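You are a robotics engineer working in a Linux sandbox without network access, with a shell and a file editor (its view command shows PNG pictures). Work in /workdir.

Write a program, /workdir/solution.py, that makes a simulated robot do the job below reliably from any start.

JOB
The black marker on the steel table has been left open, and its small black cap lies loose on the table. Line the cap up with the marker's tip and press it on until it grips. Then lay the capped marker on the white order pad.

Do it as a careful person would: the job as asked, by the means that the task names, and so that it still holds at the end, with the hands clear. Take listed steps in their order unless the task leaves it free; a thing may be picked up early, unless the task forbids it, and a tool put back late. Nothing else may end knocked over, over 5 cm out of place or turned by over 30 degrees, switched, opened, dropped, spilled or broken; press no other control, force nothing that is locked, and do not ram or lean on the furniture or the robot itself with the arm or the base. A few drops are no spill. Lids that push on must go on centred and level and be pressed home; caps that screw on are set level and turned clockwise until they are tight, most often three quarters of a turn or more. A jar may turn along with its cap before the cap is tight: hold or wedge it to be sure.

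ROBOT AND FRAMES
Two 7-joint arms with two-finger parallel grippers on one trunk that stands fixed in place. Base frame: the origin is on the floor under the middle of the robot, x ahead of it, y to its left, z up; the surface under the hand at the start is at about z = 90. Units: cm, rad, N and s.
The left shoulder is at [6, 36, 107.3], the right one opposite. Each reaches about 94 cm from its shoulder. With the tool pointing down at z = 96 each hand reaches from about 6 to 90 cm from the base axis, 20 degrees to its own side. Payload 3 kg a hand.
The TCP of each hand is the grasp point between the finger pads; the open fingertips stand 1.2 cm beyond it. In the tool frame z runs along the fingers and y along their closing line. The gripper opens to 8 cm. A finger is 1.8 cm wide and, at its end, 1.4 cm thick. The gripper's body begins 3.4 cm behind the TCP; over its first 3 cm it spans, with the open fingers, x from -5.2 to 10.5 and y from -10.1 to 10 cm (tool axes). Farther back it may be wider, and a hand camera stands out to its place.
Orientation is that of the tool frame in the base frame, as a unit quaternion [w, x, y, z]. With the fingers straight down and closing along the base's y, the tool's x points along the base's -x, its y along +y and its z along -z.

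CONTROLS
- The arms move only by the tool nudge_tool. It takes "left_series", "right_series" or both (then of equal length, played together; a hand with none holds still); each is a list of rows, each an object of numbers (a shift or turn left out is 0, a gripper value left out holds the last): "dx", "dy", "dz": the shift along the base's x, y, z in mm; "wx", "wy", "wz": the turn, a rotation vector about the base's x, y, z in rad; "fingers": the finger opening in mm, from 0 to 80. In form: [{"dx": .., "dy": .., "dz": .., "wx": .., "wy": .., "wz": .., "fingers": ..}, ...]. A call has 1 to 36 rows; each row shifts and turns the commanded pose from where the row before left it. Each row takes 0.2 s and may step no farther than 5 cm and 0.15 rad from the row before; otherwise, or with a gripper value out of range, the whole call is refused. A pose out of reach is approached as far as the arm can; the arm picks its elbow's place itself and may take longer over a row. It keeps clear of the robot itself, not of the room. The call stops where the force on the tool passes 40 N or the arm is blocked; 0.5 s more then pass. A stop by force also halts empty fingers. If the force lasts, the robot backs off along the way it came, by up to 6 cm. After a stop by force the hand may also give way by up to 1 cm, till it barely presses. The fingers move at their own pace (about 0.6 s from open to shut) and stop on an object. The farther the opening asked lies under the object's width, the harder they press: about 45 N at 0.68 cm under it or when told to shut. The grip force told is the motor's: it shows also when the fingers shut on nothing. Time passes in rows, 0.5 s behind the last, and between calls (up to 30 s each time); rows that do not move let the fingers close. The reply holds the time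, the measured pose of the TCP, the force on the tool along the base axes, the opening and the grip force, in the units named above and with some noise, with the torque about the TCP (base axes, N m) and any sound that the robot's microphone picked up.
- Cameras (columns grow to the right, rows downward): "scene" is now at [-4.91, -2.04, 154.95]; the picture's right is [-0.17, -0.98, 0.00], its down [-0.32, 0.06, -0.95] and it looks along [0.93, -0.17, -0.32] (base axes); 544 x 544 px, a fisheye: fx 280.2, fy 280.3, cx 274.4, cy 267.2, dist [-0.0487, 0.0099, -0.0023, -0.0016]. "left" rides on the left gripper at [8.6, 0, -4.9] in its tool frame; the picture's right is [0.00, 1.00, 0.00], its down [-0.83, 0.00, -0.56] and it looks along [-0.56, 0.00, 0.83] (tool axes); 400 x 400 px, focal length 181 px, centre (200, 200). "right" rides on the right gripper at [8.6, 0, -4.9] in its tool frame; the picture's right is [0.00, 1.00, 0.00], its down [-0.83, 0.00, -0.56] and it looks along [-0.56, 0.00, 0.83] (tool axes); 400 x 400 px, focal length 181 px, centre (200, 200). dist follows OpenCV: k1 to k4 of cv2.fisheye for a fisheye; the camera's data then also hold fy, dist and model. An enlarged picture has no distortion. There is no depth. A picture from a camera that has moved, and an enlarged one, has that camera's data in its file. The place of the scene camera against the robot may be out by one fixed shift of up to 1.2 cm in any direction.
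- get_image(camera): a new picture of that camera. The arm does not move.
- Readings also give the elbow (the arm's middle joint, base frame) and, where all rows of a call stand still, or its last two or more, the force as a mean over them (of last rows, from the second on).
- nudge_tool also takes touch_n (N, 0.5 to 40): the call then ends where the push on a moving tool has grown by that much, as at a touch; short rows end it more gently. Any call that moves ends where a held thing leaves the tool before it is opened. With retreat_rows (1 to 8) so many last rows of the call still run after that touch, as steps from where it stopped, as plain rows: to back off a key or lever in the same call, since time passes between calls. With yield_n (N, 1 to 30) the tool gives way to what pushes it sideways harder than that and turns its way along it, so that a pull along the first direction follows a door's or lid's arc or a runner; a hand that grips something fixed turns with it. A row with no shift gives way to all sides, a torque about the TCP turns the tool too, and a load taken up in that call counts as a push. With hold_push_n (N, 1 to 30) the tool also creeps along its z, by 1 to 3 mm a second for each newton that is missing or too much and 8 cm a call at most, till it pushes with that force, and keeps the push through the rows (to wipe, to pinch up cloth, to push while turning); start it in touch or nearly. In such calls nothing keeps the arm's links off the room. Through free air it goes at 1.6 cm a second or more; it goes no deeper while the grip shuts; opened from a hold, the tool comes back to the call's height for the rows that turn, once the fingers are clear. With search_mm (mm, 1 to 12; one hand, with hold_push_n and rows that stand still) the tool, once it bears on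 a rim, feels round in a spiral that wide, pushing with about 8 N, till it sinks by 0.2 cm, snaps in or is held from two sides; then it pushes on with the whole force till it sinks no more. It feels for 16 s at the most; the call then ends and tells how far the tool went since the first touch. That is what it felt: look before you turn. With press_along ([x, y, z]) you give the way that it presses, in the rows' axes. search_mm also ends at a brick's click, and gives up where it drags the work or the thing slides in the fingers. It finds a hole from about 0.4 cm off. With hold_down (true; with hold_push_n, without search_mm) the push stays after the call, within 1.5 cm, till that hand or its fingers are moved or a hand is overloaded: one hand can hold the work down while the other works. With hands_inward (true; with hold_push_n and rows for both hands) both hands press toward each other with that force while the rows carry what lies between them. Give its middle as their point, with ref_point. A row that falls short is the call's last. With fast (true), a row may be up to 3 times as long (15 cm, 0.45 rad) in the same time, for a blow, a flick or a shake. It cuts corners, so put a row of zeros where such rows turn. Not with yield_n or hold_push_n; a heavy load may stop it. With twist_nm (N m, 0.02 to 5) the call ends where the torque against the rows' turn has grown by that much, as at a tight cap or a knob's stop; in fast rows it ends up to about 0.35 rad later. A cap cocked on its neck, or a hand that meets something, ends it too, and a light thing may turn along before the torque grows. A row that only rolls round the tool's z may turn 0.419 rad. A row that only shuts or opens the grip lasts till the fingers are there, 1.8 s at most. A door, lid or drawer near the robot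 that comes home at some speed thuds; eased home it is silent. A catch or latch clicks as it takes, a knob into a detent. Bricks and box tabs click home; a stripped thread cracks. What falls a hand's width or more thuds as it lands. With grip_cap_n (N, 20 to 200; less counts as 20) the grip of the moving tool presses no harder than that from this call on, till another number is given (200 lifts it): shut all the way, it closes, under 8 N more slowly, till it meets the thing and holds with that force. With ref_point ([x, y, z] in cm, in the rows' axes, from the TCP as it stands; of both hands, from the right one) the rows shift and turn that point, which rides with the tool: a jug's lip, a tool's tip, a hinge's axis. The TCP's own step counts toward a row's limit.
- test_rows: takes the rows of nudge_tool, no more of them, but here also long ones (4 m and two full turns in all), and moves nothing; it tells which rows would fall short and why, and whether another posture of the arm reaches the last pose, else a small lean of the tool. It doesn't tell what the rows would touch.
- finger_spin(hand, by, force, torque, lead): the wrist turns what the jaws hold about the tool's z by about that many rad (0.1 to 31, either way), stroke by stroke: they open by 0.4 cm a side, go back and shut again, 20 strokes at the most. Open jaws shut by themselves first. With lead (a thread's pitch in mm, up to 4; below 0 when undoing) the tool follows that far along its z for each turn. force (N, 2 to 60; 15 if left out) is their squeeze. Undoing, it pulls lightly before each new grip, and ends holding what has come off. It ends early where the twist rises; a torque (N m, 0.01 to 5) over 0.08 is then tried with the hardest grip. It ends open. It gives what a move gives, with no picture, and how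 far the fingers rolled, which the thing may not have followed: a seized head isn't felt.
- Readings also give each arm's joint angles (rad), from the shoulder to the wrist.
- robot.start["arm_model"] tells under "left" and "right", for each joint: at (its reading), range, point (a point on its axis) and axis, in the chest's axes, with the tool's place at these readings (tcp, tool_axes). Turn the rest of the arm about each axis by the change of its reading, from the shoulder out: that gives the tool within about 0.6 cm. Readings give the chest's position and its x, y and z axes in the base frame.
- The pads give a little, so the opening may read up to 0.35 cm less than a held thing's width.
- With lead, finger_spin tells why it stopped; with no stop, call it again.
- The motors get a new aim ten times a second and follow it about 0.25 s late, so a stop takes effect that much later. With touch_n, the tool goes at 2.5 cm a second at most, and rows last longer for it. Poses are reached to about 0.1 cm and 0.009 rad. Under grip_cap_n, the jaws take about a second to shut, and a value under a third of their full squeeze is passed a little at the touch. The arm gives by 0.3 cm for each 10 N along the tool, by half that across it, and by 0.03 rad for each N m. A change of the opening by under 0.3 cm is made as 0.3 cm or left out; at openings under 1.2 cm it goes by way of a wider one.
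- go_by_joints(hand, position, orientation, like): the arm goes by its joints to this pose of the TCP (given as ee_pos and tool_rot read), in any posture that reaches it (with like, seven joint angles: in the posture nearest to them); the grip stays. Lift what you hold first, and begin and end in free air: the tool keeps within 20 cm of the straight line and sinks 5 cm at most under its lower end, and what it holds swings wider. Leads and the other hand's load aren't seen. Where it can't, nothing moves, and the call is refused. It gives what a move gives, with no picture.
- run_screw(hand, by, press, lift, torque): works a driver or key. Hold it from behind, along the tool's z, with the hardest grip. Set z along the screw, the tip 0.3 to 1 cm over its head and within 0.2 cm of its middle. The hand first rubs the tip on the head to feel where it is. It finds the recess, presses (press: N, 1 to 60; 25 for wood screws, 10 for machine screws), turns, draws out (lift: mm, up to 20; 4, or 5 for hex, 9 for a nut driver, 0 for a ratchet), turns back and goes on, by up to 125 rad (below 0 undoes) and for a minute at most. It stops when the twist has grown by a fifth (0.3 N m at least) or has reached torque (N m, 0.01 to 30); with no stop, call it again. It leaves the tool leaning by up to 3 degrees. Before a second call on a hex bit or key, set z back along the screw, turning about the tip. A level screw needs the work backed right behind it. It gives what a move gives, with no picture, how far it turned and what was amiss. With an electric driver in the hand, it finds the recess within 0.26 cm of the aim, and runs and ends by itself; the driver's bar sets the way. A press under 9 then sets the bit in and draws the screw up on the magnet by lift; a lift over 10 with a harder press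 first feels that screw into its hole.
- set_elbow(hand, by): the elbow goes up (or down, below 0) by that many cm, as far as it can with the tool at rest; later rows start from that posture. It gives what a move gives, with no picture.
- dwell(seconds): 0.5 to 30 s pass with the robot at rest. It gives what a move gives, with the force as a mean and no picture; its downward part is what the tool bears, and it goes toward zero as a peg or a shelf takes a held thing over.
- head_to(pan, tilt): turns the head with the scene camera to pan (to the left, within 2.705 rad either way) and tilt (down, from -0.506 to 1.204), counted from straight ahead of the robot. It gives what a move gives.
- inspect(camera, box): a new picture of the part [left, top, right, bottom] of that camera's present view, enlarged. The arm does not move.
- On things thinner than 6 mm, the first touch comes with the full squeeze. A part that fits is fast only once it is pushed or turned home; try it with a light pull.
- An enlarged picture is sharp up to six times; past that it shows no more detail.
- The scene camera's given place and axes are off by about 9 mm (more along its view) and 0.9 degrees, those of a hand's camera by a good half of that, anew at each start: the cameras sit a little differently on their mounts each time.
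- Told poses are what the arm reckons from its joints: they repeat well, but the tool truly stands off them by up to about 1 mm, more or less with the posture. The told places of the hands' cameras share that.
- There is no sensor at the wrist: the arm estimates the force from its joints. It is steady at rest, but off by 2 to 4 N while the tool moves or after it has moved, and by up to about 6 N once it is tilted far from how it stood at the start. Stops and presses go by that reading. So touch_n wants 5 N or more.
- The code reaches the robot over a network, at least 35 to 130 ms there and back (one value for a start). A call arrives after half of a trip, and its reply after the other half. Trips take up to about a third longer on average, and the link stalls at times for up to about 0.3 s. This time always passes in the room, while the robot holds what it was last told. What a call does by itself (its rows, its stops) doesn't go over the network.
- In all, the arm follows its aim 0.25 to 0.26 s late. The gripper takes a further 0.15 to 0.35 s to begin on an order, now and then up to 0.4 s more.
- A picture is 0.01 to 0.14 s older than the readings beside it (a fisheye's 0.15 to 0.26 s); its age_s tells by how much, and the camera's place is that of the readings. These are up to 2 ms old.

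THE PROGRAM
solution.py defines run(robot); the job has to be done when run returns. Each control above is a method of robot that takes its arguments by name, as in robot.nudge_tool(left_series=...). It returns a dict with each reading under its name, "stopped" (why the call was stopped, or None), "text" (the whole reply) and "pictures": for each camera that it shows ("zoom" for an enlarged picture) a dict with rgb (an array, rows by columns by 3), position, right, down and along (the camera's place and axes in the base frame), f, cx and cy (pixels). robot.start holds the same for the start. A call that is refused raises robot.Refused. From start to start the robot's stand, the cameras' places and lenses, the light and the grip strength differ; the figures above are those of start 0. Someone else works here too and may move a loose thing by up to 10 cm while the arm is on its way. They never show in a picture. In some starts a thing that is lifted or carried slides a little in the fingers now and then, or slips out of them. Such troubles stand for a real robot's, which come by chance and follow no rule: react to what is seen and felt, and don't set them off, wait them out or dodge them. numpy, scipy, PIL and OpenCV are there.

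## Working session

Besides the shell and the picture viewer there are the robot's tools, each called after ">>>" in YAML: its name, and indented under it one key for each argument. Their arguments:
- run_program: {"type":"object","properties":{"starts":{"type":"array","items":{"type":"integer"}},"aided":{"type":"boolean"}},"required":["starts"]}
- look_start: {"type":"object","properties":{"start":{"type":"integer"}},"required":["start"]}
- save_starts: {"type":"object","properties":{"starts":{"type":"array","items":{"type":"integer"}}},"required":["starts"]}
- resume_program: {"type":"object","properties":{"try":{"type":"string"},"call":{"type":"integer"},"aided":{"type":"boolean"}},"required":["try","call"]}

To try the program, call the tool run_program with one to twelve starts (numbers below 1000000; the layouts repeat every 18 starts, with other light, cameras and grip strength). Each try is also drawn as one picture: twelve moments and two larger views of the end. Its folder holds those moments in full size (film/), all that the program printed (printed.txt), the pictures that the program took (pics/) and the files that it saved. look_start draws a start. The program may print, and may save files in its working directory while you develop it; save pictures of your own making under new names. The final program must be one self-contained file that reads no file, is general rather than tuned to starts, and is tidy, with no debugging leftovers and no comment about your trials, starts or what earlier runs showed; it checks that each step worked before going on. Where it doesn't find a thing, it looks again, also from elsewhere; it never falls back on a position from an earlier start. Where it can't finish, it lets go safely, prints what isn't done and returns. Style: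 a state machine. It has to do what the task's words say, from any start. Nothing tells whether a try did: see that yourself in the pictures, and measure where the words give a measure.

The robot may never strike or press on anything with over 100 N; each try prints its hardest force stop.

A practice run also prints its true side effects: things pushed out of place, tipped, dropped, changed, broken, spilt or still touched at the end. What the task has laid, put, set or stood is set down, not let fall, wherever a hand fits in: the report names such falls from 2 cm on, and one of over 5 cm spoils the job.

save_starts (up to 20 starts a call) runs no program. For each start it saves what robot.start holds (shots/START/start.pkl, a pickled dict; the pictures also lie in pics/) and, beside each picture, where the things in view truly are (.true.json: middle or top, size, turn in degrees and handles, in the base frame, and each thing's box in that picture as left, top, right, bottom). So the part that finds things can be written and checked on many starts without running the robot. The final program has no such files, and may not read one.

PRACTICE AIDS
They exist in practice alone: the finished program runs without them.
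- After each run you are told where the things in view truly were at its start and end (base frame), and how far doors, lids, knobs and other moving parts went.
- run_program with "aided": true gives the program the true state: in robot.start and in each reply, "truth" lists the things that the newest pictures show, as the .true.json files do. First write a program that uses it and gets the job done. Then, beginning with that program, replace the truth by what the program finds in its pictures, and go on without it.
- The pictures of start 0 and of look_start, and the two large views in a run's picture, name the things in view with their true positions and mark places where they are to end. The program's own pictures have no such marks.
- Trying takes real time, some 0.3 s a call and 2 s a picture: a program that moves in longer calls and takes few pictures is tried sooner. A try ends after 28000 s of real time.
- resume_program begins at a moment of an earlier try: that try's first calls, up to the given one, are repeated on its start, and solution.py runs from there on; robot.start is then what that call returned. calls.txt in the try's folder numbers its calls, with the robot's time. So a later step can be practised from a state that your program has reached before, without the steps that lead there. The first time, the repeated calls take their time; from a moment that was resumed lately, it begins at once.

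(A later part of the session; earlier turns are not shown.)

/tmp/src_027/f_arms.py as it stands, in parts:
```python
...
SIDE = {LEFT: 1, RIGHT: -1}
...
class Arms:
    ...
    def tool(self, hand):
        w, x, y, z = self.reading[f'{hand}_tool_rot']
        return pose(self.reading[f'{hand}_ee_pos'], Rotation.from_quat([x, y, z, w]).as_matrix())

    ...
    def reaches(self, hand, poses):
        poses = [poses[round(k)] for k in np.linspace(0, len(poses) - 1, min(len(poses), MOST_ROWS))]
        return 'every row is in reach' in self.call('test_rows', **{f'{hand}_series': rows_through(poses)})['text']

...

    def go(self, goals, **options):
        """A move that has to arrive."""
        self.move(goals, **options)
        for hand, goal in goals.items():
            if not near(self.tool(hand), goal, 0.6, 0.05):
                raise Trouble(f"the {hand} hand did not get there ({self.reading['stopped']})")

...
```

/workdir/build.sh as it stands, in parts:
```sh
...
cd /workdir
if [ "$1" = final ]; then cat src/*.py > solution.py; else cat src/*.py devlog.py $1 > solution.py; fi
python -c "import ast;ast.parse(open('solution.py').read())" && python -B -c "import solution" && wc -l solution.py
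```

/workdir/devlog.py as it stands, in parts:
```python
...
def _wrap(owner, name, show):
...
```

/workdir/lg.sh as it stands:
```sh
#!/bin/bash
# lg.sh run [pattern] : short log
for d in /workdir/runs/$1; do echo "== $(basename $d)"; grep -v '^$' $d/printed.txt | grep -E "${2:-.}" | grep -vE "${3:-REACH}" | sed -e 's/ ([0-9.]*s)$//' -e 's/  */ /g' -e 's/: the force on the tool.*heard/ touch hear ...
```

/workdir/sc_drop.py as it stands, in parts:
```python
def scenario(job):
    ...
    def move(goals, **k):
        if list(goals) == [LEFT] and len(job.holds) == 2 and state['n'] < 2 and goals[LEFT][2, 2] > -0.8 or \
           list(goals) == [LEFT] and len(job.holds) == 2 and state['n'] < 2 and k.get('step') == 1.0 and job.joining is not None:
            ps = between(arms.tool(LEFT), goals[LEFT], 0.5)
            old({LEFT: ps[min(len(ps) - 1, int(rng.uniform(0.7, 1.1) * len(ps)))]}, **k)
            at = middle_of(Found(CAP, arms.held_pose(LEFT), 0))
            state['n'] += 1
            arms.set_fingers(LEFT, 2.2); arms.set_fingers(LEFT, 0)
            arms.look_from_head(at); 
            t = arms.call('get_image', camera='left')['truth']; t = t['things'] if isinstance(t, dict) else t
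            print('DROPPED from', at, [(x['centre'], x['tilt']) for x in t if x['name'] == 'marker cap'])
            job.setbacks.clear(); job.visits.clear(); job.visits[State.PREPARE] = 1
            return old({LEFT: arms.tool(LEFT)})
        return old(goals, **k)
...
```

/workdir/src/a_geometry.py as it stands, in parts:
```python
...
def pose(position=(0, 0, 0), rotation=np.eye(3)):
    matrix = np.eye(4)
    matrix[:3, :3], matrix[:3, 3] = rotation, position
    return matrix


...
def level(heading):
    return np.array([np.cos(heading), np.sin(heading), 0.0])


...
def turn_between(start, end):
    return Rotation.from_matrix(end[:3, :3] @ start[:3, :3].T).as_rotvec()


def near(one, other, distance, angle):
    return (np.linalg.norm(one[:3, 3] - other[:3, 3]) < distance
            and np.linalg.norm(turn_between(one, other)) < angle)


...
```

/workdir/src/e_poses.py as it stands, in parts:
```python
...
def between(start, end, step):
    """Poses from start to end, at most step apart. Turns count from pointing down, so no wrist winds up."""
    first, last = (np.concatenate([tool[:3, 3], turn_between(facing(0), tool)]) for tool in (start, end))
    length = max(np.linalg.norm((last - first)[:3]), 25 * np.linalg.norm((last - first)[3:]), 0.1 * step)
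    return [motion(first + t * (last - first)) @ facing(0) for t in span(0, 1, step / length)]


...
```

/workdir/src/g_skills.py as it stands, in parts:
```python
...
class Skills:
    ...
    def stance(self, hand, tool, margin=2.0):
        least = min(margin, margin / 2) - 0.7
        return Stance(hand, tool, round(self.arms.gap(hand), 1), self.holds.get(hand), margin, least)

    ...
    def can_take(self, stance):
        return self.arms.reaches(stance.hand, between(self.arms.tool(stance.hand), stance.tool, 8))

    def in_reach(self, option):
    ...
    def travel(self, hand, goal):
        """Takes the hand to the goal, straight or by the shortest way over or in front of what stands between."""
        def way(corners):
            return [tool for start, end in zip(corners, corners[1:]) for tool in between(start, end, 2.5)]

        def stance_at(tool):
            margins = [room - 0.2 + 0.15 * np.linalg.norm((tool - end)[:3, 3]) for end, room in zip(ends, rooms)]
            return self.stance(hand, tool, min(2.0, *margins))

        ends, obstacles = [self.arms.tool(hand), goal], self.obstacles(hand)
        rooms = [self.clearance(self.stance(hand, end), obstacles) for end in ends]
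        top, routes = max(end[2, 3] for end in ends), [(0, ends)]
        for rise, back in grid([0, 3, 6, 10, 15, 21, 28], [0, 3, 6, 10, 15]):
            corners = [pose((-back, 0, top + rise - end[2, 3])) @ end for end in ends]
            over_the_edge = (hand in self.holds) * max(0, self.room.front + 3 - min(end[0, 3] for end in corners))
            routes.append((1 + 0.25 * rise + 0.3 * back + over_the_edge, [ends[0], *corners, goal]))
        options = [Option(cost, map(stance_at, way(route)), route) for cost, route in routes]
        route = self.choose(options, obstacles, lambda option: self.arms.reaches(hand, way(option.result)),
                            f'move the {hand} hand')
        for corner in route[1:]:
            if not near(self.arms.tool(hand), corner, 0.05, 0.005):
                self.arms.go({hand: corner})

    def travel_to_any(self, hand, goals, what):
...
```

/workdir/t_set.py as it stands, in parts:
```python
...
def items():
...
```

```bash
cd /workdir && for r in 122 124 126 127; do W=150 ./lg.sh "028_start$r" '^[A-Z]|pick_up|oriented CAP |EXC|let_go' 'REACH' | uniq | head -32; done
```

```text
== 028_start122
 [79 #67] pick_up left gap 1.63 F 21.6 grip [-0.03 0. 3.28] [-0. 0. 1.]
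 [102 #101] pick_up right gap 1.38 F 21.5 grip [-6.12 0. 0.63] [-1. 0. -0.01]
DROPPED from [ 62.18 6.56 101.86] [([62.9, 1.3, 90.9], 90)]
LINE_UP: the part has slipped out of the left hand
 [144 #155] oriented CAP [62.46 1.15 91.74] 99 sh 0.82 TRUE ker[67.6, -23.8, 97.4]-92.0/90
 [179 #214] oriented CAP [62.63 1.28 90.57] 114 sh 0.67 TRUE ker[67.6, -23.8, 97.4]-92.0/90
 [201 #234] pick_up left gap 1.61 F 21.8 grip [2.49 0. 0.54] [ 1. 0. -0.02]
 [222 #248] let_go left CAP [60.2 8.5 91.38] -100 sh 1.00
 [234 #262] pick_up left gap 1.61 F 21.7 grip [1.5 0. 2.1] [0.83 0. 0.56]
DROPPED from [ 64.07 6.94 103.44] [([63.3, 0.0, 90.8], 90)]
LINE_UP: the part has slipped out of the left hand
 [268 #306] oriented CAP [63.6 0.08 90.5 ] -12 sh 0.91 TRUE ker[67.6, -24.8, 97.3]-94.0/91 cap[63.3, 0.0, 90.8]78.0/90
 [278 #318] pick_up left gap 1.77 F 21.9 grip [-2.37 0. 0.58] [-1. 0. 0.]
 [296 #336] let_go left CAP [60.17 10.99 91.32] 80 sh 1.00
 [318 #358] pick_up left gap 1.84 F 22.0 grip [1.45 0. 2.07] [0.83 0. 0.56]
 [400 #420] let_go right CAPPED [65.15 11.52 91.78] -7 sh 1.00
The capped marker lies on the order pad.
== 028_start124
 [51 #42] pick_up left gap 1.73 F 25.4 grip [0.03 0. 3.34] [0.01 0. 1. ]
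 [72 #60] pick_up right gap 1.37 F 25.5 grip [-4.41 0. 0.69] [-1. 0. 0.]
DROPPED from [ 62.22 7.54 100.38] [([65.3, -2.3, 90.8], 90)]
LINE_UP: the part has slipped out of the left hand
 [120 #116] oriented CAP [65.14 -2.34 89.77] -89 sh 0.76 TRUE ker[65.9, -27.3, 97.3]-91.0/90
 [141 #141] pick_up left gap 1.68 F 25.9 grip [ 2.46 0. -0.2 ] [ 0.9 0. -0.44]
 [161 #157] let_go left CAP [58.67 11.02 91.44] 88 sh 1.00
 [177 #176] pick_up left gap 1.75 F 26.1 grip [1.49 0. 2.1 ] [0.82 0. 0.57]
DROPPED from [ 64.15 4.53 103.86] [([71.8, -8.8, 90.8], 90)]
LINE_UP: the part has slipped out of the left hand
 [221 #248] oriented CAP [72.3 -8.75 90.59] 94 sh 0.83 TRUE ker[65.8, -33.7, 96.9]-82.0/88
TAKE_CAP: there is no room to move the left hand
 [300 #460] let_go right MARKER [64.19 11.04 91.99] -11 sh 1.00
 [391 #562] oriented CAP [71.93 -8.72 90.4 ] 94 sh 0.80 TRUE ker[63.7, 11.1, 91.4]-102.0/90 cap[71.8, -8.8, 90.8]-176.0/90
TAKE_CAP: there is no room to move the left hand
 [520 #821] oriented CAP [72.28 -8.67 90.54] 94 sh 0.71 TRUE ker[63.7, 11.1, 91.4]-102.0/90 cap[71.8, -8.8, 90.8]-176.0/90
 [553 #872] pick_up left gap 1.82 F 25.4 grip [-2.16 0. 0.97] [-0.99 0. 0.13]
 [582 #954] let_go left CAP [ 60.19 -13.98 91.39] -91 sh 1.00
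 [604 #977] pick_up left gap 1.8 F 26.2 grip [1.5 0. 2.11] [0.82 0. 0.57]
 [632 #1005] pick_up right gap 1.42 F 25.8 grip [-4.5 0. 0.73] [-1. 0. 0.01]
 [823 #1711] let_go right CAPPED [63.67 12.12 91.7 ] 0 sh 1.00
The capped marker lies on the order pad.
== 028_start126
 [49 #44] pick_up left gap 1.73 F 35.7 grip [0.01 0. 3.27] [0. 0. 1.]
 [68 #62] pick_up right gap 1.34 F 36.1 grip [-4.48 0. 0.71] [-1. 0. 0.01]
DROPPED from [ 62.06 2.46 100.8 ] [([62.9, -1.8, 91.5], 105)]
LINE_UP: the part has slipped out of the left hand
 [112 #123] oriented CAP [62.98 -1.53 91.61] 111 sh 0.76 TRUE ker[65.9, -26.5, 97.3]-91.0/90
 [140 #171] oriented CAP [62.62 -1.59 92.5 ] -72 sh 0.85 TRUE ker[65.9, -26.5, 97.3]-91.0/90
TAKE_CAP: the left hand did not get there (None)
 [238 #347] let_go right MARKER [ 65.96 -11.52 90.7 ] 0 sh 1.00
SURVEY: the left hand did not get there (None)
TAKE_CAP: the left hand did not get there (None)
SURVEY: the left hand did not get there (None)
TAKE_CAP: the left hand did not get there (None)
SURVEY: the left hand did not get there (None)
TAKE_CAP: the left hand did not get there (None)
 [919 #1184] oriented CAP [63. -1.74 91.72] -72 sh 0.84 TRUE ker[65.8, -11.5, 90.7]-90.0/90 cap[62.9, -1.8, 91.5]30.0/105
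Not done: putting the cap on the marker and laying it on the order pad.
== 028_start127
 [50 #42] pick_up left gap 1.73 F 39.5 grip [0.02 0. 3.32] [0.01 0. 1. ]
 [70 #60] pick_up right gap 1.35 F 39.3 grip [-4.54 0. 0.51] [-1. 0. 0.01]
DROPPED from [ 67.03 7.54 100.31] [([68.2, 5.7, 91.4], 90)]
LINE_UP: the part has slipped out of the left hand
 [110 #103] oriented CAP [68.42 5.64 91.4 ] 112 sh 0.91 TRUE ker[71.0, -17.4, 97.2]-90.0/90 cap[68.2, 5.7, 91.4]-158.0/90
 [148 #191] pick_up left gap 1.68 F 39.0 grip [2.33 0. 0.65] [ 1. 0. -0.01]
 [163 #205] let_go left CAP [63.54 10.91 91.49] 88 sh 1.00
 [178 #224] pick_up left gap 1.8 F 39.6 grip [1.48 0. 2.06] [0.82 0. 0.57]
LINE_UP: the part has slipped out of the left hand
TAKE_CAP: the part for the left hand is not to be seen
 [327 #346] let_go right MARKER [71.07 -6.5 91.06] 0 sh 1.00
SURVEY: the cap is not to be seen
TAKE_CAP: the part for the left hand is not to be seen
SURVEY: the cap is not to be seen
TAKE_CAP: the part for the left hand is not to be seen
SURVEY: the cap is not to be seen
TAKE_CAP: the part for the left hand is not to be seen
Not done: putting the cap on the marker and laying it on the order pad.
```

```bash
cd /workdir && W=200 ./lg.sh "028_start126" '.' 'zzz' | awk '/oriented CAP \[62.62/{f=1} f' | cut -c1-210 | grep -v "find_parts" | awk '{k=$0; sub(/^ \[[0-9]+ #[0-9]+\]/,"",k); k=substr(k,1,40); if(k!=p) print; p=k}' | head -30; echo; W=200 ./lg.sh "028_start127" '.' 'REACH' | awk '/178 #224/{f=1} f' | head -8; grep -A12 '#224\] pick_up' runs/028_start127/printed.txt | cut -c1-200 | head -5;  W=200 ./lg.sh "028_start124" '.' 'zzz' | awk '/oriented CAP \[72.3 /{f=1} f' | awk '{k=$0; sub(/^ \[[0-9]+ #[0-9]+\]/,"",k); k=substr(k,1,40); if(k!=p) print; p=k}' | head -12
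```

```text
 [140 #171] oriented CAP [62.62 -1.59 92.5 ] -72 sh 0.85 TRUE ker[65.9, -26.5, 97.3]-91.0/90
 [140 #173] call REACH left_seriesleft hand would fall short: row 2, 3, 4, 5, 6, 7, 8, 9, 10 (row 2: the arm would meet the other arm; short by 1.6 cm and 0.279 rad; another posture of
 [143 #193] choose route left [[63.0, -6.0, 108.0], [63.0, -6.0, 108.0], [60.0, -0.0, 108.0], [60.0, -0.0, 98.0]] clear 1.9 ends [1.89 5.74]
 [150 #195] travel left [60.3 -0.28 98.13] r[ -2. -10. -26.]
 [150 #195] hover left cost 15.3 [62.55 -1.38 92.63] r[ -2. -10. -26.] open 5.8 usable False clear 2.8
 [150 #196] look_closely CAP [64.04 -2.98 90.81] -78 sh 0.40 TRUE ker[65.9, -26.5, 97.3]-91.0/90 cap[62.9, -1.8, 91.5]30.0/105
 [152 #199] travel left [ 58.62 -1.59 114. ] r[0. 0. 0.]
 [164 #210] travel left [ 67.18 8.22 105.83] r[ 0. 0. -14.]
 [164 #211] end_shade 2.26 CAP [62.78 -1.09 91.56] -69 sh 0.49
 [164 #212] call REACH left_seriesleft hand would fall short: row 3, 4 (row 3: the arm is stretched; short by 6.0 cm and 0.122 rad; no clear posture reaches the last pose from here)
 [164 #235] choose route left [[67.0, 8.0, 106.0], [64.0, 8.0, 113.0], [60.0, -6.0, 113.0], [63.0, -6.0, 107.0]] clear 1.5 ends [3.43 1.46]
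TAKE_CAP: the left hand did not get there (None)
 [173 #238] recover ==> TAKE_CAP
 [173 #239] call REACH left_seriesleft hand would fall short: row 2, 3, 4, 5, 6, 7 (row 2: the arm would meet the other arm; short by 0.4 cm and 0.14 rad; another posture of the arm re
 [178 #242] travel left [ 58.62 -1.59 119. ] r[0. 0. 0.]
 [189 #253] travel left [ 67.02 8.09 105.88] r[ 0. 0. -14.]
 [189 #254] end_shade 2.21 CAP [62.68 -1.18 91.56] -64 sh 0.55
 [189 #255] call REACH left_seriesleft hand would fall short: row 3, 4 (row 3: the arm is stretched; short by 6.0 cm and 0.122 rad; no clear posture reaches the last pose from here)
 [189 #278] choose route left [[67.0, 8.0, 106.0], [64.0, 8.0, 113.0], [60.0, -6.0, 113.0], [63.0, -6.0, 107.0]] clear 1.2 ends [3.48 1.22]
TAKE_CAP: the left hand did not get there (None)
 [197 #280] recover ==> TAKE_CAP
 [197 #281] call REACH left_seriesleft hand would fall short: row 2, 3, 4, 5, 6, 7 (row 2: the arm would meet the other arm; short by 0.3 cm and 0.105 rad; another posture of the arm r
 [202 #284] travel left [ 58.62 -1.59 119. ] r[0. 0. 0.]
 [213 #295] travel left [ 67.03 8.13 105.85] r[ 0. 0. -14.]
 [213 #296] end_shade 1.38 CAP [62.98 -1.94 90.81] -65 sh 0.55
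 [213 #297] call REACH left_seriesleft hand would fall short: row 3, 4 (row 3: the arm is stretched; short by 6.0 cm and 0.122 rad; no clear posture reaches the last pose from here)
 [213 #320] choose route left [[67.0, 8.0, 106.0], [64.0, 8.0, 113.0], [60.0, -6.0, 113.0], [63.0, -6.0, 107.0]] clear 1.1 ends [3.51 1.14]
TAKE_CAP: the left hand did not get there (None)
 [226 #325] travel left [ 46. 33. 120.] r[0. 0. 0.]
 [230 #343] travel right [ 64.85 -11.5 95.42] r[ 0. -1. 0.]

 [178 #224] pick_up left gap 1.8 F 39.6 grip [1.48 0. 2.06] [0.82 0. 0.57]
 [178 #224] take_cap ==> LINE_UP
 [178 #235] choose route left [[63.0, 11.0, 96.0], [63.0, 11.0, 101.0], [67.0, 16.0, 101.0], [67.0, 16.0, 98.0]] clear 2.7 ends [2.92 4.07]
 [185 #237] call ['left_series'] stopped=stopped in row 7 (left hand): the held thing left the tool; the commanded pose is now the measured one heard=None
LINE_UP: the part has slipped out of the left hand
 [187 #238] call ['left_series'] stopped=None heard=thud, thud
 [187 #238] recover ==> TAKE_CAP
 [189 #241] travel left [ 60.79 13.02 114. ] r[0. 0. 0.]
  [178 #224] pick_up left gap 1.8 F 39.6 grip [1.48 0.   2.06] [0.82 0.   0.57] (1.4s)
  [178 #224] take_cap ==> LINE_UP (1.4s)
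  [178 #235] choose route left [[63.0, 11.0, 96.0], [63.0, 11.0, 101.0], [67.0, 16.0, 101.0], [67.0, 16.0, 98.0]] clear 2.7 ends [2.92 4.07] (0.3s)
  [185 #237] call ['left_series'] stopped=stopped in row 7 (left hand): the held thing left the tool; the commanded pose is now the measured one heard=None (0.0s)
LINE_UP: the part has slipped out of the left hand
 [221 #248] oriented CAP [72.3 -8.75 90.59] 94 sh 0.83 TRUE ker[65.8, -33.7, 96.9]-82.0/88
 [221 #249] call REACH left_seriesleft hand would fall short: row 1, 2, 3, 4 (row 1: the arm is stretched; short by 3.0 cm and 0.087 rad; no clear posture reaches the last pose from he
 [231 #279] choose route left [[71.0, 3.0, 117.0], [61.0, 3.0, 117.0], [61.0, -11.0, 117.0], [71.0, -11.0, 97.0]] clear 2.7 ends [6.4 2.67]
 [243 #282] travel left [ 70.66 -10.85 97.03] r[ 4. -9. 48.]
 [243 #282] hover left cost 15.7 [72.32 -8.98 91.53] r[ 4. -9. 48.] open 5.8 usable False clear 0.7
 [243 #283] look_closely CAP [72.05 -8.54 90.81] 96 sh 0.89 TRUE ker[65.8, -33.7, 96.8]-80.0/87 cap[71.8, -8.8, 90.8]-176.0/90
 [243 #284] call REACH left_seriesleft hand would fall short: row 1, 2, 3, 4, 5, 6, 7 (row 1: the arm is stretched; short by 0.6 cm and 0.209 rad; no clear posture reaches the last pos
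TAKE_CAP: there is no room to move the left hand
 [248 #334] recover ==> TAKE_CAP
 [248 #335] call REACH left_seriesleft hand would fall short: row 1, 2, 3, 4, 5, 6, 7 (row 1: the arm is stretched; short by 0.6 cm and 0.209 rad; no clear posture reaches the last pos
TAKE_CAP: there is no room to move the left hand
 [248 #384] recover ==> TAKE_CAP
```

```bash
cd /workdir && python - <<'E'
def sub(f,a,b):
    s=open(f).read(); assert s.count(a)==1,(f,a,s.count(a)); open(f,'w').write(s.replace(a,b))
sub('src/f_arms.py','''    def go(self, goals, **options):
        """A move that has to arrive."""
        self.move(goals, **options)
        for hand, goal in goals.items():
            if not near(self.tool(hand), goal, 0.6, 0.05):
''','''    def go(self, goals, slack=0.6, **options):
        """A move that has to arrive within slack cm."""
        self.move(goals, **options)
        for hand, goal in goals.items():
            if not near(self.tool(hand), goal, slack, slack / 12):
''')
sub('src/g_skills.py','''                self.arms.go({hand: corner})
''','''                self.arms.go({hand: corner}, slack=1.5)
''')
sub('src/g_skills.py','''        return self.arms.reaches(stance.hand, between(self.arms.tool(stance.hand), stance.tool, 8))
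''','''        """Whether the arm reaches the stance with a little to spare."""
        hand, beyond = stance.hand, pose(level(-0.6 * SIDE[stance.hand])) @ stance.tool
        return self.arms.reaches(hand, between(self.arms.tool(hand), stance.tool, 8) + [beyond])
''')
open('devlog.py','a').write('''
def _mv(r, s, goals, **k):
    for h, g in goals.items():
        if not near(s.tool(h), g, 0.6, 0.05) and not s.reading['stopped'] and k.get('step') != 0.25:
            return f'MISS {h} {(s.tool(h) - g)[:3,3]} {np.linalg.norm(turn_between(g, s.tool(h))):.2f} q {s.reading[h + "_joint angles"]} {s.reading["text"][:150]!r}'
_wrap(Arms, 'move', _mv)
''')
E
sed -i "s/state\['n'\] < 2/state['n'] < 1/g" sc_drop.py && ./build.sh sc_drop.py
```

```text
1772 solution.py
```

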